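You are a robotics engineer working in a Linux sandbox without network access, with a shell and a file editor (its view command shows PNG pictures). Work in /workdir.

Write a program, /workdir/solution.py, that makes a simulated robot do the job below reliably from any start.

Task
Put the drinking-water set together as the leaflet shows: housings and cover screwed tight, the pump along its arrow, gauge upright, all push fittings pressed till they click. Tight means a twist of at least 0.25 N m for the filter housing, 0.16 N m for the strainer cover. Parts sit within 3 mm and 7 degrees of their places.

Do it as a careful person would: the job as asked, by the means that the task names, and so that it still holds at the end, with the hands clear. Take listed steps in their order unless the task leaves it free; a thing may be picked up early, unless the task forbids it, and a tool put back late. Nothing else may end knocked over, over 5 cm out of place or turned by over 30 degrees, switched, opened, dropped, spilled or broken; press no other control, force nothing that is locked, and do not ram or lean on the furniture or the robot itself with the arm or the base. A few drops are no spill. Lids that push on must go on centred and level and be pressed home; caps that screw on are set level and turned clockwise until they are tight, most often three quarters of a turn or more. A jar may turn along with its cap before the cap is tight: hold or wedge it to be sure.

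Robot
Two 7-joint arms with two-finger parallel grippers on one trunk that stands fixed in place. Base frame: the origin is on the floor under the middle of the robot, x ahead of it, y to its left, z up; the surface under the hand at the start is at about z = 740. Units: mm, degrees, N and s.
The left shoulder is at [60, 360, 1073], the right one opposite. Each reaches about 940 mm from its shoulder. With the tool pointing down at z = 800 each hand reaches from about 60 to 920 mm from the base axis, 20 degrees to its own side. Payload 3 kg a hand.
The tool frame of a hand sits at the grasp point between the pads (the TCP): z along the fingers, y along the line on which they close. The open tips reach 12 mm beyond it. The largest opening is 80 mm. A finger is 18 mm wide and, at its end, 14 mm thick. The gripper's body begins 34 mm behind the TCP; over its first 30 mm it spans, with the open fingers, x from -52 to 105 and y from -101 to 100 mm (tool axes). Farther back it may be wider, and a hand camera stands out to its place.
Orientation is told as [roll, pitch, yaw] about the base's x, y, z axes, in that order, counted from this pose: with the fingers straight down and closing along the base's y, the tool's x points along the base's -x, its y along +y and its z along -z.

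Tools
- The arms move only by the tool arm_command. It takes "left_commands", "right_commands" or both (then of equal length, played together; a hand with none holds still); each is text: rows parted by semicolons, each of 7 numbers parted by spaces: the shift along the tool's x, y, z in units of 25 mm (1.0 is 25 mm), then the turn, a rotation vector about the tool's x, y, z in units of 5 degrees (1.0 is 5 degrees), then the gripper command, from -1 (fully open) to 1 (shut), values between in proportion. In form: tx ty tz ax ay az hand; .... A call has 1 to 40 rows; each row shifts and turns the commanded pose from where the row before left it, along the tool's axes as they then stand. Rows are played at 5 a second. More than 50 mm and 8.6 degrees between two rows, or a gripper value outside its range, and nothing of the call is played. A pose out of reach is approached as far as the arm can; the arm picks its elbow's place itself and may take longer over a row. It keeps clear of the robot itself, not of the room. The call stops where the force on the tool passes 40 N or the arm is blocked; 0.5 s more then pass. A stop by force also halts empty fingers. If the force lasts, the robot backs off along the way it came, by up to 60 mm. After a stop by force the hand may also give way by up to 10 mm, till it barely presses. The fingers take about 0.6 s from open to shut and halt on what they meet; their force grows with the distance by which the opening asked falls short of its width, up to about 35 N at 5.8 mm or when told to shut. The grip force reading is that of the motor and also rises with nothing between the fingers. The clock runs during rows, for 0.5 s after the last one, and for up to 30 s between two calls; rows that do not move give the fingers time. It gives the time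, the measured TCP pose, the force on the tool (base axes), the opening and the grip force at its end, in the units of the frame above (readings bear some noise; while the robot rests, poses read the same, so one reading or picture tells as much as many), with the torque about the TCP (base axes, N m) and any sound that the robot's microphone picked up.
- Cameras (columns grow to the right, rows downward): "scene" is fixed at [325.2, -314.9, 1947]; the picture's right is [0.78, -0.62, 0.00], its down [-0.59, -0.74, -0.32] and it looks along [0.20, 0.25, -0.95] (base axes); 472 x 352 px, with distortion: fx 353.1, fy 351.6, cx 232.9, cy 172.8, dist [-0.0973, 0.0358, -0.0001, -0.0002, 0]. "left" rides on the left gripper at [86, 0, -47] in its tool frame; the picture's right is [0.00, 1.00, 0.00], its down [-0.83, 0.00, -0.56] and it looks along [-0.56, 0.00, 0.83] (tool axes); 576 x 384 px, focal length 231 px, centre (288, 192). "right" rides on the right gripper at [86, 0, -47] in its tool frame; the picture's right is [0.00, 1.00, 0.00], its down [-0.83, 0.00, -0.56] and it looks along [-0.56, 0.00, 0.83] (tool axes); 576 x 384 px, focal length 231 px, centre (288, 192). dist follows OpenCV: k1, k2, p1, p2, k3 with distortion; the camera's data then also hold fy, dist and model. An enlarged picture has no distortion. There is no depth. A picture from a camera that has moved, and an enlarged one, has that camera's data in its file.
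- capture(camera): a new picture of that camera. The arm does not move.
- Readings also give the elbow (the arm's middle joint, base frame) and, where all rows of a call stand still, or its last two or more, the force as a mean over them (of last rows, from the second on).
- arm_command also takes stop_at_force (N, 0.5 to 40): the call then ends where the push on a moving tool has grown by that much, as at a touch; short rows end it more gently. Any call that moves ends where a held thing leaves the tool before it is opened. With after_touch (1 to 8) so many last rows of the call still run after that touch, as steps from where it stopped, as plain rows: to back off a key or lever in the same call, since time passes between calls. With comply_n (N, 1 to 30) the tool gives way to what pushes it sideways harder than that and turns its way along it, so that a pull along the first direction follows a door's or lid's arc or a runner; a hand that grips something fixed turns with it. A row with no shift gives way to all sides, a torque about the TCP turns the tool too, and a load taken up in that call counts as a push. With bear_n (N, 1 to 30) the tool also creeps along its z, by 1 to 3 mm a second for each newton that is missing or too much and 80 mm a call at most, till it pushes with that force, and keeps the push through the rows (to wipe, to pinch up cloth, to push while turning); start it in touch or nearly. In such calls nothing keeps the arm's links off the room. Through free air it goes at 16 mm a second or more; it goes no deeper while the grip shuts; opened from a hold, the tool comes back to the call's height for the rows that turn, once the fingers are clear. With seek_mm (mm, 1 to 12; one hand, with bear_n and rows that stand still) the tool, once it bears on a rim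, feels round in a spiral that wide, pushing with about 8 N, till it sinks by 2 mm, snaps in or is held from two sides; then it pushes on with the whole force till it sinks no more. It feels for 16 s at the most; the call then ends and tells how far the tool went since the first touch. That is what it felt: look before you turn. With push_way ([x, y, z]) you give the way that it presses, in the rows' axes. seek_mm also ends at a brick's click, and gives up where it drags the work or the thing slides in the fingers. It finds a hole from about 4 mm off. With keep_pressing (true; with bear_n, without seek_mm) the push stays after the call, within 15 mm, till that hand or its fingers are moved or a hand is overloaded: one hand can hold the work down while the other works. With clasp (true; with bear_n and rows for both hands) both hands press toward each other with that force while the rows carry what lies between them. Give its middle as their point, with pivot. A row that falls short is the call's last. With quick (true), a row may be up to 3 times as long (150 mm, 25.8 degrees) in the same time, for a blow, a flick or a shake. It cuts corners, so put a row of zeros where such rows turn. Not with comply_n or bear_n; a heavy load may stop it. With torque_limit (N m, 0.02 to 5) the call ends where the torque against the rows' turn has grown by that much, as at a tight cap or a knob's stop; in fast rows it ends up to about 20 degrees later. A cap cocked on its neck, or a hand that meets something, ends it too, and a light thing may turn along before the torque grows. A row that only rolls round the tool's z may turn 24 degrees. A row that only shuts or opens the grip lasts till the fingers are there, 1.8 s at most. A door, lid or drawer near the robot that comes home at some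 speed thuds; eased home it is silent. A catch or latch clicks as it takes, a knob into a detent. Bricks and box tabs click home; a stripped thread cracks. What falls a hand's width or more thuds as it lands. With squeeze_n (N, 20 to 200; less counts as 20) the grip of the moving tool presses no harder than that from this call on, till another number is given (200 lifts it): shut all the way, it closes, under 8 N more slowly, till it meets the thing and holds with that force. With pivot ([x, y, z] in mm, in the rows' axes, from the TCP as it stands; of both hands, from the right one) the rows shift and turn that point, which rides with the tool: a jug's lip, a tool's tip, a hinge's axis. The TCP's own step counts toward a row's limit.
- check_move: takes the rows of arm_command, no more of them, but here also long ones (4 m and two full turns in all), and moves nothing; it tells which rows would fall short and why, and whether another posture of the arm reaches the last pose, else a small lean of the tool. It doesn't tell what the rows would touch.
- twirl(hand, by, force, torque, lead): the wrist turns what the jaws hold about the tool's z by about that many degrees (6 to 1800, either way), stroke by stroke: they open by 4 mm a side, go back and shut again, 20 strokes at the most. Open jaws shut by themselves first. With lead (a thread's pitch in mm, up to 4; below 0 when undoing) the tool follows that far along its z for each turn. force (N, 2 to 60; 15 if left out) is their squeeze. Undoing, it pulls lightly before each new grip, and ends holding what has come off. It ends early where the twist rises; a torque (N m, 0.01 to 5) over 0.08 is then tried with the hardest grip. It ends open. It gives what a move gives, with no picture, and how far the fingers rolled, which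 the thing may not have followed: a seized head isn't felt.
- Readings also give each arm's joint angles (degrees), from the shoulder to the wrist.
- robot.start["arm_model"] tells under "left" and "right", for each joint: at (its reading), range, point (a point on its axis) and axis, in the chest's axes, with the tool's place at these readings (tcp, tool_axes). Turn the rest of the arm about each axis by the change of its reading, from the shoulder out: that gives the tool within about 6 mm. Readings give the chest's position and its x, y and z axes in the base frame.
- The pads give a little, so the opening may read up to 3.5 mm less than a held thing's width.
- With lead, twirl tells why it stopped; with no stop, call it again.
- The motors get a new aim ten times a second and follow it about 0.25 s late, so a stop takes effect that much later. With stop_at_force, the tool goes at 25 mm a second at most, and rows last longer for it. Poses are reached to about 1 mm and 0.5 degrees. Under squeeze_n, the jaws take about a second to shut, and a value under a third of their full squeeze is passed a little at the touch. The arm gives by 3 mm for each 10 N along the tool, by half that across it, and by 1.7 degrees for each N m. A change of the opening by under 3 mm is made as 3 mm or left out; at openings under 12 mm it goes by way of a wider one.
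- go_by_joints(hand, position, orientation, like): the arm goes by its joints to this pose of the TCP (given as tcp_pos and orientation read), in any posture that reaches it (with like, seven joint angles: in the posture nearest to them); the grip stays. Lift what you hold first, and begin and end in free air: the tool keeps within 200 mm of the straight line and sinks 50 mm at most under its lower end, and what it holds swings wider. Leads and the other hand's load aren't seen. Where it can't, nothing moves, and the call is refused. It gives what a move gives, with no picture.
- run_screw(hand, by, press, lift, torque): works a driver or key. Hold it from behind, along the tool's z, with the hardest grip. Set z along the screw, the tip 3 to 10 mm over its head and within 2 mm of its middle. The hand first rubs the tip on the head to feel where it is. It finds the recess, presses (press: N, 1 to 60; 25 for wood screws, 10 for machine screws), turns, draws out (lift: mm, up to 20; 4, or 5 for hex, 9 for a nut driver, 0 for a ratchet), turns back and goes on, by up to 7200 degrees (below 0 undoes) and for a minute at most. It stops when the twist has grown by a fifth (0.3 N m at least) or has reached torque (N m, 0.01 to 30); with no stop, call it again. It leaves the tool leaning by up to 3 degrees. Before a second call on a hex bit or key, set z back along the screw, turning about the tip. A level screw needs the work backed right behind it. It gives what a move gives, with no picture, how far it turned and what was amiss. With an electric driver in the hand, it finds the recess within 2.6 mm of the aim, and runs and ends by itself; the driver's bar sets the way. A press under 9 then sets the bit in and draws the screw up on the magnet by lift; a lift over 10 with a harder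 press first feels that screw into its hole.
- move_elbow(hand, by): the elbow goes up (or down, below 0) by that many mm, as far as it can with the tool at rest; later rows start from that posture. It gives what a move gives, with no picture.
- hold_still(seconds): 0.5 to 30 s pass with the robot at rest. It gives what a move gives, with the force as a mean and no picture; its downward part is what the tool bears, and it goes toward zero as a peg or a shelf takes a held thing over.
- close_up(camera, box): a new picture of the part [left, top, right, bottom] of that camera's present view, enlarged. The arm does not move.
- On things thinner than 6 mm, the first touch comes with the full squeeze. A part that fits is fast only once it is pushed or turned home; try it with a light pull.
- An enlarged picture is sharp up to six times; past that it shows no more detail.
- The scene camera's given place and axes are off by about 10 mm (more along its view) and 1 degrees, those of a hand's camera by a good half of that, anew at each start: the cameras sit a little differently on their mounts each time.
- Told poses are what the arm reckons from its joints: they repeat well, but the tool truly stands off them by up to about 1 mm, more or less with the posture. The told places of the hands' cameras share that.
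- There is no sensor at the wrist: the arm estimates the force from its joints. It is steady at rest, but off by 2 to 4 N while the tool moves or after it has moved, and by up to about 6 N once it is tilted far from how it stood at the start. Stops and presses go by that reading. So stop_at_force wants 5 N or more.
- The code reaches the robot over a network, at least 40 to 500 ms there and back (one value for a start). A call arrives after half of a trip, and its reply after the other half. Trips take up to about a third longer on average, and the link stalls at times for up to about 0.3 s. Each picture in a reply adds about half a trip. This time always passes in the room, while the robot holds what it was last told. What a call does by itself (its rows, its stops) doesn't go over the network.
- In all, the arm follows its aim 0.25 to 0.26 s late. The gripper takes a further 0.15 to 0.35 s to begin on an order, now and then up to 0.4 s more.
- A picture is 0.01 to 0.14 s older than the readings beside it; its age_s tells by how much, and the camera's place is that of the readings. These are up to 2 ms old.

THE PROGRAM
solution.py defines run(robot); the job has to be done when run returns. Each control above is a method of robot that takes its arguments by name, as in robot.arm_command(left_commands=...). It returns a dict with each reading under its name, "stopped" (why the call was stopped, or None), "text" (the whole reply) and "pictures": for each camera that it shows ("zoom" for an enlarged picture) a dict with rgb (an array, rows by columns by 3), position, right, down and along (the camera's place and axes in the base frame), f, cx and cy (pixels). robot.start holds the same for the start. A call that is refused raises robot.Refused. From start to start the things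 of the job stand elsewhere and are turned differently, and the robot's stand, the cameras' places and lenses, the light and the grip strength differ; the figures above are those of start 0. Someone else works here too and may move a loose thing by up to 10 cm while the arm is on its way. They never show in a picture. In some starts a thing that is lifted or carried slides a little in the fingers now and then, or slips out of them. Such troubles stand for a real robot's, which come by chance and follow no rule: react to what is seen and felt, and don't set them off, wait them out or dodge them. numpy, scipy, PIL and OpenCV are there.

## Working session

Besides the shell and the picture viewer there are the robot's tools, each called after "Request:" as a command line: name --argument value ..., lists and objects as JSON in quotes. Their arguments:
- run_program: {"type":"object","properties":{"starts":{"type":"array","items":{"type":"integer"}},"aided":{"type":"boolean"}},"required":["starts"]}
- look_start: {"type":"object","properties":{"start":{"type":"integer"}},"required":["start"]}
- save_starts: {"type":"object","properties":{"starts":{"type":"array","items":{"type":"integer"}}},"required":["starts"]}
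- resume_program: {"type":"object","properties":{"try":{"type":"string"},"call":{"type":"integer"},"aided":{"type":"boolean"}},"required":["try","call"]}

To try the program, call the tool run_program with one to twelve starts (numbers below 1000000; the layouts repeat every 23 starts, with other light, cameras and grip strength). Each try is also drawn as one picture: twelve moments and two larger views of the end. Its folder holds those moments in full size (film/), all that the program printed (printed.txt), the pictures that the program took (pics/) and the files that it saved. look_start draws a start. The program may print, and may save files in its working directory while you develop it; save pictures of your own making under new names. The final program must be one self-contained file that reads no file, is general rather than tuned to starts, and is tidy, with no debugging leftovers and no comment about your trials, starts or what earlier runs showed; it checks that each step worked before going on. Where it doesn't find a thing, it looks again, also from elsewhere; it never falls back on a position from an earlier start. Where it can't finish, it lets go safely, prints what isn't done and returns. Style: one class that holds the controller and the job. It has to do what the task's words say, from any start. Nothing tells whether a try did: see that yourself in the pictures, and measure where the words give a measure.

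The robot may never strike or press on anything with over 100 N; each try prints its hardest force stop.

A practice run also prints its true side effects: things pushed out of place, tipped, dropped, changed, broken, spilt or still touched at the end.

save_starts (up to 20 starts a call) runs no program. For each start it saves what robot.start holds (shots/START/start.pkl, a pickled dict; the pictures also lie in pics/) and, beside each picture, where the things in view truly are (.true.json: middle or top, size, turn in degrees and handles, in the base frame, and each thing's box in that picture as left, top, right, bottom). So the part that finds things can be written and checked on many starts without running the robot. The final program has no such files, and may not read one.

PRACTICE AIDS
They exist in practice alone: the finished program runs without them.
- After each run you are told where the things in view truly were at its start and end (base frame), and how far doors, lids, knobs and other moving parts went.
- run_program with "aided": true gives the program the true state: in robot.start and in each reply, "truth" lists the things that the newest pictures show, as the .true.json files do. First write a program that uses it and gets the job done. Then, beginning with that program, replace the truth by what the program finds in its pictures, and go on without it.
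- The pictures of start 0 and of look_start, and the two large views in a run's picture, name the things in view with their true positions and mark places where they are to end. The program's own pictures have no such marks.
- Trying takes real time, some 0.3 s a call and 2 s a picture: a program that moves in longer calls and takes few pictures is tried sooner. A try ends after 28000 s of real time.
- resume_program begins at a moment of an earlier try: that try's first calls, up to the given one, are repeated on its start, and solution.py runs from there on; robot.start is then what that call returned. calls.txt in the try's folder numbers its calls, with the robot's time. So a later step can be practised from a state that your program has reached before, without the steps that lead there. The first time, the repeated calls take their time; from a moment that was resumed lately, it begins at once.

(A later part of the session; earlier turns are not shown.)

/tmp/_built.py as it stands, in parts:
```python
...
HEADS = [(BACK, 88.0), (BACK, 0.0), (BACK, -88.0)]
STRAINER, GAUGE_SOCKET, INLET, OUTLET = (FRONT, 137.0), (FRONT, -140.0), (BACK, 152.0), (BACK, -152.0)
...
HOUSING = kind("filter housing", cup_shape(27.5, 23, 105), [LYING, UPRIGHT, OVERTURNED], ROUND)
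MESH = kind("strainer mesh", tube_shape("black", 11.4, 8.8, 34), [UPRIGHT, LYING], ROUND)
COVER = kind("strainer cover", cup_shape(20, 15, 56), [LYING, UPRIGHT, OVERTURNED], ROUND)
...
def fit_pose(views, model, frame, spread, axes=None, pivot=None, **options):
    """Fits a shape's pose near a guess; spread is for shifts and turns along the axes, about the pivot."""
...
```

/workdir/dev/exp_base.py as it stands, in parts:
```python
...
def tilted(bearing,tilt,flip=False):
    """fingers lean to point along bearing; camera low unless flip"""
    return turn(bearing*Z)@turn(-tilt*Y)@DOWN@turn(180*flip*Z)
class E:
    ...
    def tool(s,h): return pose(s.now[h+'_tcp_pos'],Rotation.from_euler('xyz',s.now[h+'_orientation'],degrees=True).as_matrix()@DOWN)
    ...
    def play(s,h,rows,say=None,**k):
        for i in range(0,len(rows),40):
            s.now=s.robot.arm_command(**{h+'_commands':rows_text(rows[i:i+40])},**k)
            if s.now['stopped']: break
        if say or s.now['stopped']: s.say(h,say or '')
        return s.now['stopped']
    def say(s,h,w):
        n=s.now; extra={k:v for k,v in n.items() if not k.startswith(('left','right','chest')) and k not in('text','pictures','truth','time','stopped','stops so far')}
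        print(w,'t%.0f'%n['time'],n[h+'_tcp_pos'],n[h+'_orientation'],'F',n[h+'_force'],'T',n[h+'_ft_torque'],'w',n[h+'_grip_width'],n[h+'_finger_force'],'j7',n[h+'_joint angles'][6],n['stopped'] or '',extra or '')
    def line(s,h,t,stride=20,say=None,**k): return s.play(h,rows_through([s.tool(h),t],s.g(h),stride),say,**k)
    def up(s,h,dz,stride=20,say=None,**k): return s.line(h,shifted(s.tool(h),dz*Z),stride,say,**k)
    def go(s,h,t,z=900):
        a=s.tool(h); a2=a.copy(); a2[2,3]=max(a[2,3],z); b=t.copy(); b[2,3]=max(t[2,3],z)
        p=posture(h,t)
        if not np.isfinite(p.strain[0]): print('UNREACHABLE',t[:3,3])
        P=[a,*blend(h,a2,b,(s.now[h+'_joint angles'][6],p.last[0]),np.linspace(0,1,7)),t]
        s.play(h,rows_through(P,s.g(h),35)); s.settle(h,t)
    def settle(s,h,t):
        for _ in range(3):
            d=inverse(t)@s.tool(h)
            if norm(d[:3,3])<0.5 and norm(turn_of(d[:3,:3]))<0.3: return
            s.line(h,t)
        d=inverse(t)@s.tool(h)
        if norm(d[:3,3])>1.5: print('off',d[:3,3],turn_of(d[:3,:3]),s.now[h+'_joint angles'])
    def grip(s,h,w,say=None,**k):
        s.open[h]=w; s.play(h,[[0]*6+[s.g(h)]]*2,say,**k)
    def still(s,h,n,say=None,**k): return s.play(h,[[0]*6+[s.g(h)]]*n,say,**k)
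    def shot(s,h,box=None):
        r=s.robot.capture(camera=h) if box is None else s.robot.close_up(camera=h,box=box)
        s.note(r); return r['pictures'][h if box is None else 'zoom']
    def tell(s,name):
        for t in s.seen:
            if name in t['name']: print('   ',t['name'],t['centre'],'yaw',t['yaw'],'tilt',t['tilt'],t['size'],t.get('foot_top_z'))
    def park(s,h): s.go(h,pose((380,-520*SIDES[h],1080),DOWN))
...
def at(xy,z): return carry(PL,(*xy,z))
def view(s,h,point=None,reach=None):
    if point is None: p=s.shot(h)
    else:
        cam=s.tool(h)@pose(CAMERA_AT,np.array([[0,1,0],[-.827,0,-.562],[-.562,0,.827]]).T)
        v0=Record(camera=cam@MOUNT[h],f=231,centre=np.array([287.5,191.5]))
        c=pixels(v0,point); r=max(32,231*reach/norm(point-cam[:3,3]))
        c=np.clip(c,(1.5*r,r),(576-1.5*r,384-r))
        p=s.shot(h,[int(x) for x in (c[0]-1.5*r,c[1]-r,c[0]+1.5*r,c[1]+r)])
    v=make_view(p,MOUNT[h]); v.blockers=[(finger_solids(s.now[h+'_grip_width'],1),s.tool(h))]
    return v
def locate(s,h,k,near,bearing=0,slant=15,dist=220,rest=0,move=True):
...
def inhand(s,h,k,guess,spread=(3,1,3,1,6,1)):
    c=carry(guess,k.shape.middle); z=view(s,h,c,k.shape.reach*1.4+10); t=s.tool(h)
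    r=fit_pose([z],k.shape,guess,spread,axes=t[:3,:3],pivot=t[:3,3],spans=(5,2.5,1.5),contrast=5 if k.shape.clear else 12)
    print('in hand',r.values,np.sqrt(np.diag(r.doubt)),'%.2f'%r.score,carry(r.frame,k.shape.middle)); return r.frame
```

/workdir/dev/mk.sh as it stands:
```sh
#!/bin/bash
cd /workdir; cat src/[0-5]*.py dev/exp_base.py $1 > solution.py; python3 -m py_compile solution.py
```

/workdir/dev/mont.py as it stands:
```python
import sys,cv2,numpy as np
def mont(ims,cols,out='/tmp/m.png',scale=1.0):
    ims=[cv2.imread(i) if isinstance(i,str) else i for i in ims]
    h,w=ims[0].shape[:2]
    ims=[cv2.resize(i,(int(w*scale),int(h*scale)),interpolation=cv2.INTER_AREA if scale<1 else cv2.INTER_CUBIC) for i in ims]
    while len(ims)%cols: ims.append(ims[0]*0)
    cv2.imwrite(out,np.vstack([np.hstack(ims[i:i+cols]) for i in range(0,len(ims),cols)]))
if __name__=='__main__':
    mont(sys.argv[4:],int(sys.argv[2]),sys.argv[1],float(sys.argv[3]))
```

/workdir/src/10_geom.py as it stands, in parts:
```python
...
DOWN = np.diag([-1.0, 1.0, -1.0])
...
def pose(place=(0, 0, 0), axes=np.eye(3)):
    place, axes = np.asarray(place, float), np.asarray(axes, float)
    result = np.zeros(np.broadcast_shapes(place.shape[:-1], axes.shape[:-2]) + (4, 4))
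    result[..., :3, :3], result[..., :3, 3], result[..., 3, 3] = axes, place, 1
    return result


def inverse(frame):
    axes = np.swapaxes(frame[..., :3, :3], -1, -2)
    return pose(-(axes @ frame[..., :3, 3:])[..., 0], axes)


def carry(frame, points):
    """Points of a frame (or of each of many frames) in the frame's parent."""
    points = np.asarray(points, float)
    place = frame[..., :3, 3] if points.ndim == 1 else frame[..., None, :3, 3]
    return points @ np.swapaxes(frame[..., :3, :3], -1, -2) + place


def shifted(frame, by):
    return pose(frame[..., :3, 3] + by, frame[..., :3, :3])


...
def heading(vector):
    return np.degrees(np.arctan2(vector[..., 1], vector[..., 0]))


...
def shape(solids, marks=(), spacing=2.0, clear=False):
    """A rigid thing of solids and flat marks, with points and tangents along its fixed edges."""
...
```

Request:
resume_program --try "014_start0" --call 101 --aided true

```text
start 0: the program crashed; ended at 208 s after 24 calls; force stops 0; side effects: wf housing2 is still touched; picture: runs/017_start0/film.png
truly, at the start (base frame, mm): seal ring middle [522.0, 329.0, 750.0], turned -96.0 degrees; white cartridge middle [604.0, 225.0, 775.0], turned -85.0 degrees; seal ring middle [612.0, 319.0, 750.0], turned -96.0 degrees; black cartridge middle [384.0, 249.0, 775.0], turned -12.0 degrees; seal ring middle [701.0, 309.0, 750.0], turned -96.0 degrees; orange cartridge middle [819.0, 322.0, 775.0], turned -74.0 degrees; strainer mesh middle [583.0, 463.0, 757.0], turned 6.0 degrees; filter housing middle [918.0, -346.0, 768.0], turned 166.0 degrees; filter housing middle [815.0, -208.0, 768.0], turned -89.0 degrees; filter housing middle [466.0, 149.0, 768.0], turned 35.0 degrees; strainer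 cover middle [528.0, -16.0, 760.0], turned -29.0 degrees; water pump middle [715.0, -421.0, 765.0], turned -146.0 degrees; link pipe middle [449.0, -337.0, 748.0], turned -78.0 degrees; blue hose tail middle [456.0, -80.0, 749.0], turned 45.0 degrees; link pipe middle [890.0, -476.0, 748.0], turned 110.0 degrees; green hose tail middle [817.0, -488.0, 749.0], turned 60.0 degrees
truly, at the end (base frame, mm): seal ring middle [713.0, 38.0, 766.0], turned -91.0 degrees; white cartridge middle [712.0, 38.0, 819.0], turned -85.0 degrees; seal ring middle [713.0, -50.0, 766.0], turned -91.0 degrees; black cartridge middle [712.0, -50.0, 819.0], turned -13.0 degrees; seal ring middle [713.0, -139.0, 766.0], turned -125.0 degrees; orange cartridge middle [712.0, -138.0, 819.0], turned -110.0 degrees; strainer mesh middle [583.0, 463.0, 757.0], turned 6.0 degrees; filter housing middle [918.0, -346.0, 768.0], turned 166.0 degrees; filter housing middle [815.0, -208.0, 768.0], turned -89.0 degrees; filter housing middle [405.0, 95.0, 868.0], turned 133.0 degrees; strainer cover middle [528.0, -16.0, 760.0], turned -29.0 degrees; water pump middle [715.0, -421.0, 765.0], turned -146.0 degrees; link pipe middle [449.0, -337.0, 748.0], turned -78.0 degrees; blue hose tail middle [456.0, -80.0, 749.0], turned 45.0 degrees; link pipe middle [890.0, -476.0, 748.0], turned 110.0 degrees; green hose tail middle [817.0, -488.0, 749.0], turned 60.0 degrees
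ing [918.0, -346.0, 768.0] yaw 166.0 tilt 90 [56.0, 56.0, 105.0] [740.0, 796.0]
    filter housing [815.0, -208.0, 768.0] yaw -89.0 tilt 90 [56.0, 56.0, 105.0] [740.0, 796.0]
    filter housing [466.0, 149.0, 768.0] yaw 35.0 tilt 90 [56.0, 56.0, 105.0] [740.0, 796.0]
located filter housing [406.02  94.46 768.15] z [-0.74 -0.67  0.  ] x [-0. -0. -1.] [np.float64(0.38), np.float64(0.46)]
    filter housing [918.0, -346.0, 768.0] yaw 166.0 tilt 90 [56.0, 56.0, 105.0] [740.0, 796.0]
    filter housing [815.0, -208.0, 768.0] yaw -89.0 tilt 90 [56.0, 56.0, 105.0] [740.0, 796.0]
    filter housing [405.0, 94.0, 768.0] yaw 133.0 tilt 90 [56.0, 56.0, 105.0] [730.0, 806.0]
located filter housing [405.45  94.44 767.99] z [-0.74 -0.67 -0.01] x [ 0.  0. -1.] [np.float64(0.42), np.float64(0.52)]
    filter housing [918.0, -346.0, 768.0] yaw 166.0 tilt 90 [56.0, 56.0, 105.0] [740.0, 796.0]
    filter housing [815.0, -208.0, 768.0] yaw -89.0 tilt 90 [56.0, 56.0, 105.0] [740.0, 796.0]
    filter housing [405.0, 94.0, 768.0] yaw 133.0 tilt 90 [56.0, 56.0, 105.0] [730.0, 806.0]
gripped t206 [381.5, 72.8, 767.7] [-0.4, 48.0, -137.9] F [0.2, 1.7, 0.1] T [-0.13, -0.09, 0.1] w 54.9 34.8 j7 -16.4  
lift t208 [381.3, 73.8, 868.4] [-0.3, 47.8, -137.6] F [0.7, 1.8, -2.9] T [-0.14, 0.07, 0.14] w 54.9 35.5 j7 -29.0  
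Traceback (most recent call last):
  File "solution.py", line 843, in run
    s.up(h,100,say='lift'); inhand(s,h,k,s.tool(h)@inverse(g)); s.tell('hous')
                            ~~~~~~^^^^^^^^^^^^^^^^^^^^^^^^^^^^
  File "solution.py", line 828, in inhand
    c=carry(guess,k.shape.middle); z=view(s,h,c,k.shape.reach*1.4+10); t=s.tool(h)
                                     ~~~~^^^^^^^^^^^^^^^^^^^^^^^^^^^^
  File "solution.py", line 812, in view
    p=s.shot(h,[int(x) for x in (c[0]-1.5*r,c[1]-r,c[0]+1.5*r,c[1]+r)])
  File "solution.py", line 796, in shot
    r=s.robot.capture(camera=h) if box is None else s.robot.close_up(camera=h,box=box)
                                                    ~~~~~~~~~~~~~~~~^^^^^^^^^^^^^^^^^^
Refused: -98 is not a number from 0 to 576
```

```bash
cd /workdir && sed -i 's/r=max(32,231\*reach\/norm(point-cam\[:3,3\]))/r=min(192,max(32,231*reach\/norm(point-cam[:3,3])))/' dev/exp_base.py && sed -i "s/if name in t\['name'\]: print/if name in t['name'] and norm(np.array(t['centre'])-s.tool(s.h)[:3,3])<250: print/; s/def shot(s,h,box=None):/def shot(s,h,box=None):\n        s.h=h/" dev/exp_base.py && dev/mk.sh dev/e2.py
```

```text
(no output)
```

Request:
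resume_program --try "014_start0" --call 101 --aided true

```text
start 0: the program crashed; ended at 242 s after 43 calls; force stops 0; side effects: none; picture: runs/018_start0/film.png
truly, at the start (base frame, mm): seal ring middle [522.0, 329.0, 750.0], turned -96.0 degrees; white cartridge middle [604.0, 225.0, 775.0], turned -85.0 degrees; seal ring middle [612.0, 319.0, 750.0], turned -96.0 degrees; black cartridge middle [384.0, 249.0, 775.0], turned -12.0 degrees; seal ring middle [701.0, 309.0, 750.0], turned -96.0 degrees; orange cartridge middle [819.0, 322.0, 775.0], turned -74.0 degrees; strainer mesh middle [583.0, 463.0, 757.0], turned 6.0 degrees; filter housing middle [918.0, -346.0, 768.0], turned 166.0 degrees; filter housing middle [815.0, -208.0, 768.0], turned -89.0 degrees; filter housing middle [466.0, 149.0, 768.0], turned 35.0 degrees; strainer cover middle [528.0, -16.0, 760.0], turned -29.0 degrees; water pump middle [715.0, -421.0, 765.0], turned -146.0 degrees; link pipe middle [449.0, -337.0, 748.0], turned -78.0 degrees; blue hose tail middle [456.0, -80.0, 749.0], turned 45.0 degrees; link pipe middle [890.0, -476.0, 748.0], turned 110.0 degrees; green hose tail middle [817.0, -488.0, 749.0], turned 60.0 degrees
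truly, at the end (base frame, mm): seal ring middle [713.0, 38.0, 766.0], turned -91.0 degrees; white cartridge middle [712.0, 38.0, 819.0], turned -85.0 degrees; seal ring middle [713.0, -50.0, 766.0], turned -91.0 degrees; black cartridge middle [712.0, -50.0, 819.0], turned -13.0 degrees; seal ring middle [713.0, -139.0, 766.0], turned -125.0 degrees; orange cartridge middle [712.0, -138.0, 819.0], turned -110.0 degrees; strainer mesh middle [583.0, 463.0, 757.0], turned 6.0 degrees; filter housing middle [918.0, -346.0, 768.0], turned 166.0 degrees; filter housing middle [815.0, -208.0, 768.0], turned -89.0 degrees; filter housing middle [500.0, 251.0, 792.0], turned -152.0 degrees; strainer cover middle [528.0, -16.0, 760.0], turned -29.0 degrees; water pump middle [715.0, -421.0, 765.0], turned -146.0 degrees; link pipe middle [449.0, -337.0, 748.0], turned -78.0 degrees; blue hose tail middle [456.0, -80.0, 749.0], turned 45.0 degrees; link pipe middle [890.0, -476.0, 748.0], turned 110.0 degrees; green hose tail middle [817.0, -488.0, 749.0], turned 60.0 degrees
at64(0.43), np.float64(0.49)]
    filter housing [466.0, 149.0, 768.0] yaw 35.0 tilt 90 [56.0, 56.0, 105.0] [740.0, 796.0]
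located filter housing [405.8   94.36 768.15] z [-0.74 -0.67  0.  ] x [-0. -0. -1.] [np.float64(0.37), np.float64(0.46)]
    filter housing [405.0, 94.0, 768.0] yaw 133.0 tilt 90 [56.0, 56.0, 105.0] [730.0, 806.0]
located filter housing [405.2   94.36 768.09] z [-0.74 -0.67 -0.  ] x [ 0.  0. -1.] [np.float64(0.44), np.float64(0.54)]
    filter housing [405.0, 94.0, 768.0] yaw 133.0 tilt 90 [56.0, 56.0, 105.0] [730.0, 806.0]
gripped t210 [380.5, 72.7, 768.8] [0.0, 48.0, -137.4] F [0.3, 2.3, -1.0] T [-0.19, -0.1, 0.07] w 54.9 35.4 j7 -16.2  
lift t212 [380.5, 72.9, 869.0] [0.0, 47.9, -137.4] F [0.6, 2.2, -2.9] T [-0.17, 0.03, 0.13] w 54.9 34.8 j7 -28.9  
in hand [ 0.43  0.06  0.24 -0.04 -0.92  0.03] [0.24 0.07 0.12 0.67 0.26 0.75] 0.44 [405.6   94.8  867.87]
    filter housing [405.0, 95.0, 868.0] yaw 132.0 tilt 90 [56.0, 56.0, 105.0] [830.0, 906.0]
[[  0.74  -0.    -0.67 500.77]
 [  0.    -1.     0.   250.64]
 [ -0.67  -0.    -0.74 825.34]
 [  0.     0.     0.     1.  ]] [[-0.74  0.    0.67]
 [ 0.    1.    0.  ]
 [-0.67  0.   -0.74]]
in hand [-2.1  -0.16  0.72  0.06  0.51 -0.05] [0.24 0.07 0.1  0.67 0.26 0.74] 0.50 [502.77 250.61 823.22]
    filter housing [501.0, 250.0, 823.0] yaw -152.0 tilt 0 [56.0, 56.0, 105.0] [770.0, 875.0]
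set down t225 [499.2, 250.2, 825.5] [0.2, -41.8, 0.0] F [-1.7, 0.7, -2.9] T [0.12, -0.07, 0.15] w 54.8 34.7 j7 -199.5 stopped in row 12 (left hand): the force on the tool changed by as much as was asked; the commanded pose now lies on the row's line, as far along as the tool got {'stopped in row 12 (left hand)': "the force on the tool changed by as much as was asked; the commanded pose now lies on the row's line, as far along as the tool got"}
open t227 [499.3, 250.2, 825.5] [0.2, -41.8, 0.0] F [-1.4, 0.6, -2.5] T [0.14, -0.07, 0.16] w 74.8 0.1 j7 -199.6  
    filter housing [500.0, 251.0, 792.0] yaw -152.0 tilt 0 [56.0, 56.0, 105.0] [740.0, 845.0]
Traceback (most recent call last):
  File "solution.py", line 851, in run
    f=locate(s,h,k,(500,250,790),rest=1)
  File "solution.py", line 821, in locate
    f=hits[0].frame; c=carry(f,k.shape.middle)
      ~~~~^^^
IndexError: list index out of range
```

```bash
cd /workdir && ls runs/018_start0/pics | tail -22; python3 dev/mont.py /tmp/m.png 3 0.9 $(ls runs/018_start0/pics/*.png | tail -6)
```

```text
128_left.json
128_left.png
131_left.json
131_left.png
132_zoom.json
132_zoom.png
144_left.json
144_left.png
145_zoom.json
145_zoom.png
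149_left.json
149_left.png
150_zoom.json
150_zoom.png
159_zoom.json
159_zoom.png
165_zoom.json
165_zoom.png
169_left.json
169_left.png
176_left.json
176_left.png
```

View /tmp/m.png

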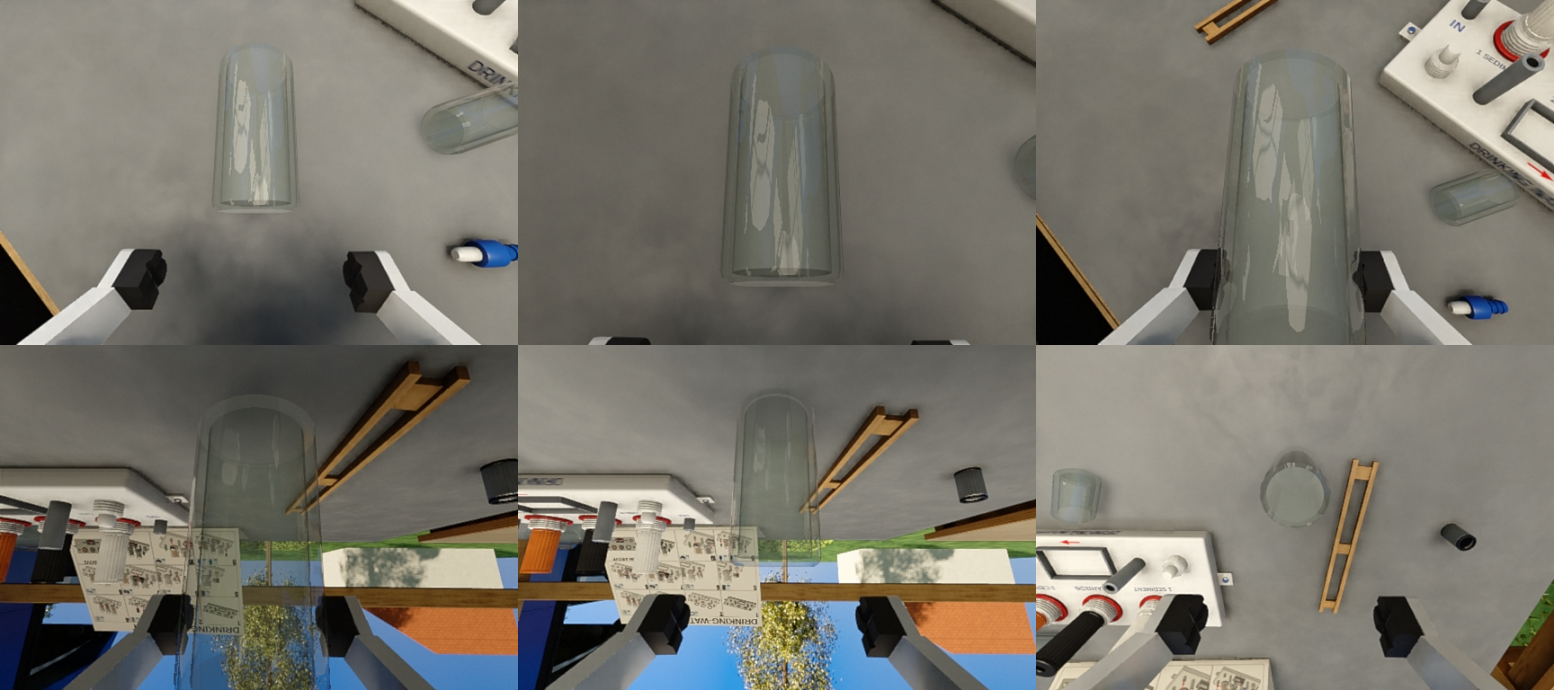

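```bash
cd /workdir && tail -3 runs/018_start0/calls.txt && cat >> dev/exp_base.py <<'EOF'
def refit(s,h,k,f,spread=(4,4,.3,.2,.2,.1)):
    z=view(s,h,carry(f,k.shape.middle),k.shape.reach*1.4+10)
    b=fit_pose([z],k.shape,f,spread,spans=(5,2.5,1.5),contrast=5 if k.shape.clear else 12)
    print('refit',k.name,carry(b.frame,k.shape.middle),'%.2f'%b.score); s.tell(k.name.split()[-1]); return b.frame
EOF
cat > dev/e2.py <<'EOF'
def run(robot):
    s=E(robot); h='left'; k=HOUSING; s.open[h]=75
    print(s.now['left_joint angles'])
    f=refit(s,h,k,pose((500,250,740)))
    t=pose(carry(f,(0,0,88)),DOWN)
    s.go(h,shifted(t,50*Z)); s.line(h,t,8,stop_at_force=10); s.settle(h,t); s.grip(h,0,'gripped')
    g=inverse(f)@s.tool(h)
    t=pose(at(HEADS[0],21+88),DOWN)
    s.go(h,shifted(t,85*Z),980); inhand(s,h,k,s.tool(h)@inverse(g)); s.tell('hous')
    s.line(h,shifted(t,8*Z),10,'over',stop_at_force=8); s.shot(h); s.tell('hous')
    s.up(h,-30,2,'down',stop_at_force=8)
    s.shot(h); s.tell('hous')
    for i in range(8):
        s.now=robot.twirl(hand=h,by=120,force=30,torque=0.35,lead=3); s.say(h,'twirl'); s.shot(h); s.tell('hous')
EOF
dev/mk.sh dev/e2.py
```

```text
142 241.3 s arm_command
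143 242.1 s arm_command
144 242.3 s capture
```

Request:
resume_program --try "018_start0" --call 144 --aided true

```text
start 0: the program ran to its end; ended at 382 s after 35 calls; force stops 0; side effects: none; picture: runs/019_start0/film.png
truly, at the start (base frame, mm): seal ring middle [522.0, 329.0, 750.0], turned -96.0 degrees; white cartridge middle [604.0, 225.0, 775.0], turned -85.0 degrees; seal ring middle [612.0, 319.0, 750.0], turned -96.0 degrees; black cartridge middle [384.0, 249.0, 775.0], turned -12.0 degrees; seal ring middle [701.0, 309.0, 750.0], turned -96.0 degrees; orange cartridge middle [819.0, 322.0, 775.0], turned -74.0 degrees; strainer mesh middle [583.0, 463.0, 757.0], turned 6.0 degrees; filter housing middle [918.0, -346.0, 768.0], turned 166.0 degrees; filter housing middle [815.0, -208.0, 768.0], turned -89.0 degrees; filter housing middle [466.0, 149.0, 768.0], turned 35.0 degrees; strainer cover middle [528.0, -16.0, 760.0], turned -29.0 degrees; water pump middle [715.0, -421.0, 765.0], turned -146.0 degrees; link pipe middle [449.0, -337.0, 748.0], turned -78.0 degrees; blue hose tail middle [456.0, -80.0, 749.0], turned 45.0 degrees; link pipe middle [890.0, -476.0, 748.0], turned 110.0 degrees; green hose tail middle [817.0, -488.0, 749.0], turned 60.0 degrees
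truly, at the end (base frame, mm): seal ring middle [713.0, 38.0, 766.0], turned -91.0 degrees; white cartridge middle [712.0, 38.0, 819.0], turned -85.0 degrees; seal ring middle [713.0, -50.0, 766.0], turned -91.0 degrees; black cartridge middle [712.0, -50.0, 819.0], turned -13.0 degrees; seal ring middle [713.0, -139.0, 766.0], turned -125.0 degrees; orange cartridge middle [712.0, -138.0, 819.0], turned -110.0 degrees; strainer mesh middle [583.0, 463.0, 757.0], turned 6.0 degrees; filter housing middle [918.0, -346.0, 768.0], turned 166.0 degrees; filter housing middle [815.0, -208.0, 768.0], turned -89.0 degrees; filter housing middle [712.0, 38.0, 822.0], turned -34.0 degrees; strainer cover middle [528.0, -16.0, 760.0], turned -29.0 degrees; water pump middle [715.0, -421.0, 765.0], turned -146.0 degrees; link pipe middle [449.0, -337.0, 748.0], turned -78.0 degrees; blue hose tail middle [456.0, -80.0, 749.0], turned 45.0 degrees; link pipe middle [890.0, -476.0, 748.0], turned 110.0 degrees; green hose tail middle [817.0, -488.0, 749.0], turned 60.0 degrees
12.9, 38.0, 865.5] [-0.2, 0.1, 0.1] F [-0.7, 0.5, -0.2] T [0.06, -0.2, 0.18] w 54.8 34.2 j7 32.4 stopped in row 9 (left hand): the force on the tool changed by as much as was asked; the commanded pose now lies on the row's line, as far along as the tool got {'stopped in row 9 (left hand)': "the force on the tool changed by as much as was asked; the commanded pose now lies on the row's line, as far along as the tool got"}
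    filter housing [712.0, 38.0, 830.0] yaw -153.0 tilt 0 [56.0, 56.0, 105.0] [778.0, 883.0]
twirl t276 [711.8, 37.2, 864.5] [0.2, 0.0, -120.1] F [-1.0, -0.2, 0.4] T [-0.06, -0.39, 0.39] w 69.8 0.1 j7 -80.4  {'fingers rolled': 120.0, 'strokes': 2}
    filter housing [712.0, 38.0, 829.0] yaw 87.0 tilt 0 [56.0, 56.0, 105.0] [777.0, 882.0]
twirl t285 [711.8, 38.5, 863.1] [0.2, -0.1, 119.8] F [0.6, 0.9, -0.3] T [-0.01, -0.02, 0.27] w 69.8 0.0 j7 -194.5  {'fingers rolled': 120.0, 'strokes': 2}
    filter housing [712.0, 38.0, 828.0] yaw -34.0 tilt 0 [56.0, 56.0, 105.0] [776.0, 881.0]
twirl t301 [712.2, 37.6, 863.1] [0.0, -0.2, 119.8] F [-1.2, 0.4, -0.3] T [-0.29, -0.39, 0.22] w 69.9 0.2 j7 -195.4  {'fingers rolled': 120.0, 'strokes': 2}
    filter housing [712.0, 38.0, 827.0] yaw -154.0 tilt 0 [56.0, 56.0, 105.0] [775.0, 880.0]
twirl t317 [712.3, 37.9, 861.8] [-0.1, -0.4, 119.9] F [-0.1, 1.1, -0.2] T [-0.1, -0.06, 0.16] w 70.8 0.2 j7 -195.4  {'fingers rolled': 120.0, 'strokes': 2}
    filter housing [712.0, 38.0, 826.0] yaw 86.0 tilt 0 [56.0, 56.0, 105.0] [774.0, 879.0]
twirl t333 [712.1, 37.8, 860.6] [-0.3, -0.3, 120.1] F [0.1, 2.8, -0.6] T [-0.25, -0.25, 0.18] w 70.6 0.1 j7 -195.2  {'fingers rolled': 120.0, 'strokes': 2}
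    filter housing [712.0, 38.0, 825.0] yaw -34.0 tilt 0 [56.0, 56.0, 105.0] [773.0, 878.0]
twirl t350 [712.0, 38.1, 859.5] [-0.4, -0.6, 119.9] F [-1.0, 1.2, -0.2] T [-0.18, -0.25, 0.2] w 69.9 0.0 j7 -195.4  {'fingers rolled': 120.0, 'strokes': 2}
    filter housing [712.0, 38.0, 824.0] yaw -154.0 tilt 0 [56.0, 56.0, 105.0] [772.0, 877.0]
twirl t366 [711.9, 37.9, 858.6] [-0.6, -0.5, 119.9] F [-0.3, 1.6, 0.3] T [-0.07, -0.26, 0.24] w 70.8 0.0 j7 -195.4  {'fingers rolled': 120.0, 'strokes': 2}
    filter housing [712.0, 38.0, 823.0] yaw 86.0 tilt 0 [56.0, 56.0, 105.0] [771.0, 876.0]
twirl t382 [711.8, 38.1, 857.9] [-0.4, -0.5, 119.9] F [-0.3, 3.1, -1.1] T [-0.24, -0.14, 0.13] w 70.6 0.1 j7 -195.5  {'fingers rolled': 120.0, 'strokes': 2}
    filter housing [712.0, 38.0, 822.0] yaw -34.0 tilt 0 [56.0, 56.0, 105.0] [770.0, 875.0]
```

```bash
cd /workdir && tail -1 runs/019_start0/calls.txt && python3 - <<'EOF'
s=open('dev/exp_base.py').read()
s=s.replace("if not k.startswith(('left','right','chest'))","if not k.startswith(('left','right','chest','stopped'))").replace("n['stopped'] or ''","(n['stopped'] or '')[:130]")
open('dev/exp_base.py','w').write(s)
EOF
cat > dev/e2.py <<'EOF'
def run(robot):
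    s=E(robot); h='left'; k=HOUSING; s.open[h]=70
    for i in range(3):
        s.now=robot.twirl(hand=h,by=500,force=30,torque=0.35,lead=3); s.say(h,'twirl'); print(s.now['text'].split('chest axes')[1][-400:]); s.shot(h); s.tell('hous')
    for i in range(2):
        s.go(h,pose(at(HEADS[0],5+88),DOWN),800); s.grip(h,0,'shut',squeeze_n=200)
        for j in range(10):
            s.play(h,[[0,0,0,0,0,0.6,1]],'roll')
        s.shot(h); s.tell('hous'); s.grip(h,70); break
EOF
dev/mk.sh dev/e2.py
```

```text
179 382.2 s capture
```

Request:
resume_program --try "019_start0" --call 179 --aided true

```text
start 0: the program ran to its end; ended at 452 s after 23 calls; force stops 0; side effects: none; picture: runs/020_start0/film.png
truly, at the start (base frame, mm): seal ring middle [522.0, 329.0, 750.0], turned -96.0 degrees; white cartridge middle [604.0, 225.0, 775.0], turned -85.0 degrees; seal ring middle [612.0, 319.0, 750.0], turned -96.0 degrees; black cartridge middle [384.0, 249.0, 775.0], turned -12.0 degrees; seal ring middle [701.0, 309.0, 750.0], turned -96.0 degrees; orange cartridge middle [819.0, 322.0, 775.0], turned -74.0 degrees; strainer mesh middle [583.0, 463.0, 757.0], turned 6.0 degrees; filter housing middle [918.0, -346.0, 768.0], turned 166.0 degrees; filter housing middle [815.0, -208.0, 768.0], turned -89.0 degrees; filter housing middle [466.0, 149.0, 768.0], turned 35.0 degrees; strainer cover middle [528.0, -16.0, 760.0], turned -29.0 degrees; water pump middle [715.0, -421.0, 765.0], turned -146.0 degrees; link pipe middle [449.0, -337.0, 748.0], turned -78.0 degrees; blue hose tail middle [456.0, -80.0, 749.0], turned 45.0 degrees; link pipe middle [890.0, -476.0, 748.0], turned 110.0 degrees; green hose tail middle [817.0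, -488.0, 749.0], turned 60.0 degrees
truly, at the end (base frame, mm): seal ring middle [713.0, 38.0, 766.0], turned -92.0 degrees; white cartridge middle [712.0, 38.0, 819.0], turned -85.0 degrees; seal ring middle [713.0, -50.0, 766.0], turned -91.0 degrees; black cartridge middle [712.0, -50.0, 819.0], turned -13.0 degrees; seal ring middle [713.0, -139.0, 766.0], turned -125.0 degrees; orange cartridge middle [712.0, -138.0, 819.0], turned -110.0 degrees; filter housing middle [918.0, -346.0, 768.0], turned 166.0 degrees; filter housing middle [815.0, -208.0, 768.0], turned -89.0 degrees; filter housing middle [712.0, 38.0, 821.0], turned -157.0 degrees; strainer cover middle [528.0, -16.0, 760.0], turned -29.0 degrees; water pump middle [715.0, -421.0, 765.0], turned -146.0 degrees; link pipe middle [449.0, -337.0, 748.0], turned -78.0 degrees; blue hose tail middle [456.0, -80.0, 749.0], turned 45.0 degrees; link pipe middle [890.0, -476.0, 748.0], turned 110.0 degrees; green hose tail middle [817.0, -488.0, 749.0], turned 60.0 degrees; pressure gauge middle [516.0, -239.0, 760.0], turned 47.0 degrees
ue asked for {'fingers rolled': 118.0, 'strokes': 3}
: [[1.0, 0.0, 0.0], [0.0, 1.0, 0.0], [0.0, 0.0, 1.0]]
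fingers rolled: 118.0
strokes: 3
stopped: the twist at the wrist rose to the torque asked for
    filter housing [712.0, 38.0, 821.0] yaw -154.0 tilt 0 [56.0, 56.0, 105.0] [769.0, 874.0]
twirl t420 [712.2, 38.1, 856.8] [0.0, 1.2, -129.0] F [0.4, 2.0, -0.1] T [-0.2, -0.04, 0.19] w 69.6 0.1 j7 -91.8 the twist at the wrist rose to the torque asked for {'fingers rolled': 0.0, 'strokes': 2}
: [[1.0, 0.0, 0.0], [0.0, 1.0, 0.0], [0.0, 0.0, 1.0]]
fingers rolled: 0.0
strokes: 2
stopped: the twist at the wrist rose to the torque asked for
    filter housing [712.0, 38.0, 821.0] yaw -155.0 tilt 0 [56.0, 56.0, 105.0] [769.0, 874.0]
twirl t433 [712.2, 37.9, 856.3] [0.0, 1.1, -129.3] F [0.0, 2.6, -0.9] T [-0.41, -0.08, 0.13] w 69.6 0.1 j7 -92.1 the twist at the wrist rose to the torque asked for {'fingers rolled': 0.0, 'strokes': 2}
: [[1.0, 0.0, 0.0], [0.0, 1.0, 0.0], [0.0, 0.0, 1.0]]
fingers rolled: 0.0
strokes: 2
stopped: the twist at the wrist rose to the torque asked for
    filter housing [712.0, 38.0, 821.0] yaw -155.0 tilt 0 [56.0, 56.0, 105.0] [769.0, 874.0]
shut t442 [712.1, 38.1, 855.5] [0.0, 0.0, -0.5] F [0.3, 2.1, -0.8] T [-1.24, -0.46, -0.68] w 54.6 34.6 j7 25.2  
roll t443 [712.1, 38.1, 855.4] [0.0, 0.1, -1.0] F [-0.8, -0.1, -0.5] T [0.43, -0.31, 1.47] w 54.6 34.6 j7 24.7  
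roll t444 [712.4, 38.1, 855.5] [0.0, 0.0, -3.9] F [-0.8, 3.9, 0.5] T [-0.86, -0.34, 0.98] w 55.0 35.2 j7 22.0  
roll t445 [711.7, 38.1, 855.5] [0.0, 0.0, -7.1] F [0.1, 2.3, 0.0] T [-1.0, -0.02, 0.93] w 55.5 35.8 j7 19.2  
roll t446 [711.2, 38.2, 855.5] [0.0, 0.0, -10.2] F [-0.9, 2.1, -1.4] T [0.14, -0.31, 1.57] w 55.8 34.5 j7 16.4  
roll t446 [711.6, 38.2, 855.5] [0.0, 0.0, -13.5] F [-1.6, 2.5, -1.4] T [0.33, -0.33, 1.35] w 55.9 35.2 j7 13.3  
roll t447 [711.6, 38.2, 855.6] [0.0, 0.0, -16.4] F [-1.2, 0.9, -0.8] T [-0.2, -0.25, 1.28] w 55.9 35.7 j7 10.7  
roll t448 [711.7, 38.2, 855.6] [0.0, 0.0, -19.6] F [-0.7, 1.0, 0.5] T [0.1, -0.09, 1.12] w 55.8 34.8 j7 7.8  
roll t449 [711.7, 38.2, 855.6] [0.0, 0.0, -22.9] F [0.5, 0.9, -0.2] T [0.29, -0.3, 1.08] w 55.5 34.9 j7 4.8  
roll t450 [711.7, 38.2, 855.6] [0.0, 0.0, -25.8] F [0.4, 2.4, -0.5] T [0.21, -0.23, 0.8] w 55.0 34.7 j7 2.1  
roll t451 [711.6, 38.3, 855.6] [0.0, 0.0, -28.6] F [-1.4, 1.0, -0.5] T [0.22, -0.62, 1.36] w 54.6 35.1 j7 -0.5  
    filter housing [712.0, 38.0, 821.0] yaw -157.0 tilt 0 [56.0, 56.0, 105.0] [769.0, 874.0]
```

```bash
cd /workdir && cut -c1-260 runs/020_start0/printed.txt
```

```text
twirl t407 [712.0, 38.1, 857.2] [0.0, 1.2, -130.5] F [0.9, 3.3, -1.8] T [-0.36, -0.05, 0.26] w 69.0 0.1 j7 -93.2 the twist at the wrist rose to the torque asked for {'fingers rolled': 118.0, 'strokes': 3}
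: [[1.0, 0.0, 0.0], [0.0, 1.0, 0.0], [0.0, 0.0, 1.0]]
fingers rolled: 118.0
strokes: 3
stopped: the twist at the wrist rose to the torque asked for
    filter housing [712.0, 38.0, 821.0] yaw -154.0 tilt 0 [56.0, 56.0, 105.0] [769.0, 874.0]
twirl t420 [712.2, 38.1, 856.8] [0.0, 1.2, -129.0] F [0.4, 2.0, -0.1] T [-0.2, -0.04, 0.19] w 69.6 0.1 j7 -91.8 the twist at the wrist rose to the torque asked for {'fingers rolled': 0.0, 'strokes': 2}
: [[1.0, 0.0, 0.0], [0.0, 1.0, 0.0], [0.0, 0.0, 1.0]]
fingers rolled: 0.0
strokes: 2
stopped: the twist at the wrist rose to the torque asked for
    filter housing [712.0, 38.0, 821.0] yaw -155.0 tilt 0 [56.0, 56.0, 105.0] [769.0, 874.0]
twirl t433 [712.2, 37.9, 856.3] [0.0, 1.1, -129.3] F [0.0, 2.6, -0.9] T [-0.41, -0.08, 0.13] w 69.6 0.1 j7 -92.1 the twist at the wrist rose to the torque asked for {'fingers rolled': 0.0, 'strokes': 2}
: [[1.0, 0.0, 0.0], [0.0, 1.0, 0.0], [0.0, 0.0, 1.0]]
fingers rolled: 0.0
strokes: 2
stopped: the twist at the wrist rose to the torque asked for
    filter housing [712.0, 38.0, 821.0] yaw -155.0 tilt 0 [56.0, 56.0, 105.0] [769.0, 874.0]
shut t442 [712.1, 38.1, 855.5] [0.0, 0.0, -0.5] F [0.3, 2.1, -0.8] T [-1.24, -0.46, -0.68] w 54.6 34.6 j7 25.2  
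roll t443 [712.1, 38.1, 855.4] [0.0, 0.1, -1.0] F [-0.8, -0.1, -0.5] T [0.43, -0.31, 1.47] w 54.6 34.6 j7 24.7  
roll t444 [712.4, 38.1, 855.5] [0.0, 0.0, -3.9] F [-0.8, 3.9, 0.5] T [-0.86, -0.34, 0.98] w 55.0 35.2 j7 22.0  
roll t445 [711.7, 38.1, 855.5] [0.0, 0.0, -7.1] F [0.1, 2.3, 0.0] T [-1.0, -0.02, 0.93] w 55.5 35.8 j7 19.2  
roll t446 [711.2, 38.2, 855.5] [0.0, 0.0, -10.2] F [-0.9, 2.1, -1.4] T [0.14, -0.31, 1.57] w 55.8 34.5 j7 16.4  
roll t446 [711.6, 38.2, 855.5] [0.0, 0.0, -13.5] F [-1.6, 2.5, -1.4] T [0.33, -0.33, 1.35] w 55.9 35.2 j7 13.3  
roll t447 [711.6, 38.2, 855.6] [0.0, 0.0, -16.4] F [-1.2, 0.9, -0.8] T [-0.2, -0.25, 1.28] w 55.9 35.7 j7 10.7  
roll t448 [711.7, 38.2, 855.6] [0.0, 0.0, -19.6] F [-0.7, 1.0, 0.5] T [0.1, -0.09, 1.12] w 55.8 34.8 j7 7.8  
roll t449 [711.7, 38.2, 855.6] [0.0, 0.0, -22.9] F [0.5, 0.9, -0.2] T [0.29, -0.3, 1.08] w 55.5 34.9 j7 4.8  
roll t450 [711.7, 38.2, 855.6] [0.0, 0.0, -25.8] F [0.4, 2.4, -0.5] T [0.21, -0.23, 0.8] w 55.0 34.7 j7 2.1  
roll t451 [711.6, 38.3, 855.6] [0.0, 0.0, -28.6] F [-1.4, 1.0, -0.5] T [0.22, -0.62, 1.36] w 54.6 35.1 j7 -0.5  
    filter housing [712.0, 38.0, 821.0] yaw -157.0 tilt 0 [56.0, 56.0, 105.0] [769.0, 874.0]
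```

```bash
cd /workdir && tail -1 runs/020_start0/calls.txt
cat > dev/e2.py <<'EOF'
def run(robot):
    s=E(robot); h='left'; s.open[h]=70; s.up(h,80)
    k=MESH; f=locate(s,h,k,(583,463,757))
    t=pose(carry(f,(0,0,26)),DOWN); s.grip(h,50)
    s.go(h,shifted(t,50*Z)); s.line(h,t,8,stop_at_force=10); s.settle(h,t); s.grip(h,0,'gripped',squeeze_n=20)
    g=inverse(f)@s.tool(h)
    t=pose(at(STRAINER,12.6+26),tilted(-29,0))
    s.go(h,shifted(t,25*Z),930); inhand(s,h,k,s.tool(h)@inverse(g)); s.tell('mesh')
    s.line(h,shifted(t,-5*Z),2,'down',stop_at_force=8); s.shot(h); s.tell('mesh'); s.grip(h,40); s.up(h,60); s.shot(h); s.tell('mesh')
    k=COVER; f=locate(s,h,k,(528,-16,760))
    d=-f[:3,2]; t=pose(carry(f,(0,0,42)),tilted(heading(d),48,True))
    s.grip(h,66); s.go(h,t@pose((0,0,-70)),950); f=refit(s,h,k,f,(4,4,.3,.2,.2,4))
    d=-f[:3,2]; t=pose(carry(f,(0,0,42)),tilted(heading(d),48,True))
    s.line(h,t@pose((0,0,-70))); s.line(h,t,8,stop_at_force=10); s.settle(h,t); s.grip(h,0,'gripped',squeeze_n=200)
    g=inverse(f)@s.tool(h)
    s.up(h,100,say='lift')
    t=pose((520,180,740+42),tilted(0,42))
    s.go(h,shifted(t,30*Z)); f=inhand(s,h,k,s.tool(h)@inverse(g)); s.tell('cover')
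    s.line(h,shifted(t,-3*Z),3,'set down',stop_at_force=6)
    s.grip(h,60,'open'); s.line(h,s.tool(h)@pose((0,0,-60)))
    t=pose((520,180,740+46),DOWN); s.go(h,shifted(t,50*Z),850); f=refit(s,h,k,pose((520,180,740)))
    t=pose(carry(f,(0,0,46)),DOWN)
    s.line(h,shifted(t,50*Z)); s.line(h,t,8,stop_at_force=10); s.settle(h,t); s.grip(h,0,'gripped')
    g=inverse(f)@s.tool(h)
    t=pose(at(STRAINER,12+46),tilted(20,0))
    s.go(h,shifted(t,45*Z),930); inhand(s,h,k,s.tool(h)@inverse(g)); s.tell('cover')
    s.line(h,shifted(t,-12*Z),2,'down',stop_at_force=8)
    s.shot(h); s.tell('cover')
    for i in range(14):
        s.now=robot.twirl(hand=h,by=100,force=30,torque=0.35,lead=3); s.say(h,'twirl'); s.shot(h); s.tell('cover')
        if s.now['stopped']: break
        s.open[h]=54; s.line(h,pose(at(STRAINER,s.tool(h)[2,3]-763),tilted(20,0)))
EOF
dev/mk.sh dev/e2.py
```

```text
202 452.4 s arm_command
```

Request:
resume_program --try "020_start0" --call 202 --aided true

```text
start 0: the program ran to its end; ended at 694 s after 98 calls; force stops 0; side effects: none; picture: runs/021_start0/film.png
truly, at the start (base frame, mm): seal ring middle [522.0, 329.0, 750.0], turned -96.0 degrees; white cartridge middle [604.0, 225.0, 775.0], turned -85.0 degrees; seal ring middle [612.0, 319.0, 750.0], turned -96.0 degrees; black cartridge middle [384.0, 249.0, 775.0], turned -12.0 degrees; seal ring middle [701.0, 309.0, 750.0], turned -96.0 degrees; orange cartridge middle [819.0, 322.0, 775.0], turned -74.0 degrees; strainer mesh middle [583.0, 463.0, 757.0], turned 6.0 degrees; filter housing middle [918.0, -346.0, 768.0], turned 166.0 degrees; filter housing middle [815.0, -208.0, 768.0], turned -89.0 degrees; filter housing middle [466.0, 149.0, 768.0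], turned 35.0 degrees; strainer cover middle [528.0, -16.0, 760.0], turned -29.0 degrees; water pump middle [715.0, -421.0, 765.0], turned -146.0 degrees; link pipe middle [449.0, -337.0, 748.0], turned -78.0 degrees; blue hose tail middle [456.0, -80.0, 749.0], turned 45.0 degrees; link pipe middle [890.0, -476.0, 748.0], turned 110.0 degrees; green hose tail middle [817.0, -488.0, 749.0], turned 60.0 degrees
truly, at the end (base frame, mm): seal ring middle [713.0, 38.0, 766.0], turned -92.0 degrees; white cartridge middle [712.0, 38.0, 819.0], turned -85.0 degrees; seal ring middle [713.0, -50.0, 766.0], turned -91.0 degrees; black cartridge middle [712.0, -50.0, 819.0], turned -13.0 degrees; seal ring middle [713.0, -139.0, 766.0], turned -125.0 degrees; orange cartridge middle [712.0, -138.0, 819.0], turned -110.0 degrees; strainer mesh middle [625.0, 87.0, 795.0], turned -24.0 degrees; filter housing middle [918.0, -346.0, 768.0], turned 166.0 degrees; filter housing middle [815.0, -208.0, 768.0], turned -89.0 degrees; filter housing middle [712.0, 38.0, 821.0], turned -157.0 degrees; strainer cover middle [625.0, 87.0, 792.0], turned -160.0 degrees; water pump middle [715.0, -421.0, 765.0], turned -146.0 degrees; link pipe middle [449.0, -337.0, 748.0], turned -78.0 degrees; blue hose tail middle [456.0, -80.0, 749.0], turned 45.0 degrees; link pipe middle [890.0, -476.0, 748.0], turned 110.0 degrees; green hose tail middle [817.0, -488.0, 749.0], turned 60.0 degrees

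twirl t582 [625.2, 86.9, 816.1] [-0.3, 0.1, -80.0] F [0.7, 0.5, -0.4] T [0.11, -0.01, 0.09] w 60.3 0.0 j7 -51.1  {'fingers rolled': 100.0, 'strokes': 2}
    strainer cover [625.0, 87.0, 800.0] yaw -1.0 tilt 0 [40.0, 40.0, 56.0] [772.0, 828.0]
twirl t594 [625.1, 86.9, 815.9] [-0.1, -0.5, -80.1] F [-1.4, 1.1, -0.3] T [-0.02, -0.27, 0.15] w 60.6 0.0 j7 -48.0  {'fingers rolled': 100.0, 'strokes': 2}
    strainer cover [625.0, 87.0, 799.0] yaw -101.0 tilt 0 [40.0, 40.0, 56.0] [771.0, 827.0]
twirl t605 [625.3, 86.8, 814.7] [0.1, 0.1, -79.9] F [-1.5, 0.5, 0.1] T [-0.07, -0.46, 0.18] w 60.8 0.1 j7 -45.2  {'fingers rolled': 100.0, 'strokes': 2}
    strainer cover [625.0, 87.0, 798.0] yaw 159.0 tilt 0 [40.0, 40.0, 56.0] [770.0, 826.0]
twirl t617 [625.0, 87.2, 813.8] [0.1, 0.1, -80.1] F [0.5, 1.4, -0.5] T [-0.2, -0.18, 0.16] w 61.0 0.0 j7 -45.1  {'fingers rolled': 100.0, 'strokes': 2}
    strainer cover [625.0, 87.0, 797.0] yaw 59.0 tilt 0 [40.0, 40.0, 56.0] [769.0, 825.0]
twirl t628 [625.0, 87.1, 813.3] [-0.1, 0.1, -80.1] F [0.4, 0.9, -1.2] T [-0.22, 0.08, 0.12] w 61.0 0.1 j7 -44.9  {'fingers rolled': 100.0, 'strokes': 2}
    strainer cover [625.0, 87.0, 796.0] yaw -41.0 tilt 0 [40.0, 40.0, 56.0] [768.0, 824.0]
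twirl t639 [624.8, 87.2, 812.3] [-0.2, -0.1, -80.0] F [-0.2, 2.7, -0.6] T [-0.35, -0.16, 0.22] w 60.9 0.1 j7 -44.7  {'fingers rolled': 100.0, 'strokes': 2}
    strainer cover [625.0, 87.0, 795.0] yaw -142.0 tilt 0 [40.0, 40.0, 56.0] [767.0, 823.0]
twirl t651 [625.1, 86.4, 812.0] [0.2, 0.1, -79.9] F [-0.7, 1.1, -0.9] T [-0.17, -0.38, 0.15] w 60.8 0.1 j7 -43.8  {'fingers rolled': 100.0, 'strokes': 2}
    strainer cover [625.0, 87.0, 795.0] yaw 119.0 tilt 0 [40.0, 40.0, 56.0] [767.0, 823.0]
twirl t662 [624.9, 86.9, 810.7] [0.0, 0.0, -80.2] F [-0.8, 0.6, -0.1] T [-0.12, -0.27, 0.2] w 60.4 0.1 j7 -44.1  {'fingers rolled': 100.0, 'strokes': 2}
    strainer cover [625.0, 87.0, 794.0] yaw 19.0 tilt 0 [40.0, 40.0, 56.0] [766.0, 822.0]
twirl t674 [625.2, 87.1, 810.5] [-0.1, -0.1, -79.8] F [-1.1, 1.2, 0.2] T [-0.24, -0.32, 0.02] w 60.1 0.0 j7 -43.8  {'fingers rolled': 100.0, 'strokes': 2}
    strainer cover [625.0, 87.0, 793.0] yaw -81.0 tilt 0 [40.0, 40.0, 56.0] [765.0, 821.0]
twirl t694 [625.4, 86.6, 810.0] [0.0, -0.1, -70.2] F [-2.6, 1.5, 0.6] T [-0.24, -0.36, 0.41] w 60.0 0.1 j7 -34.9 the twist at the wrist rose to the torque asked for {'fingers rolled': 63.0, 'strokes': 3}
    strainer cover [625.0, 87.0, 792.0] yaw -160.0 tilt 0 [40.0, 40.0, 56.0] [764.0, 820.0]
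```

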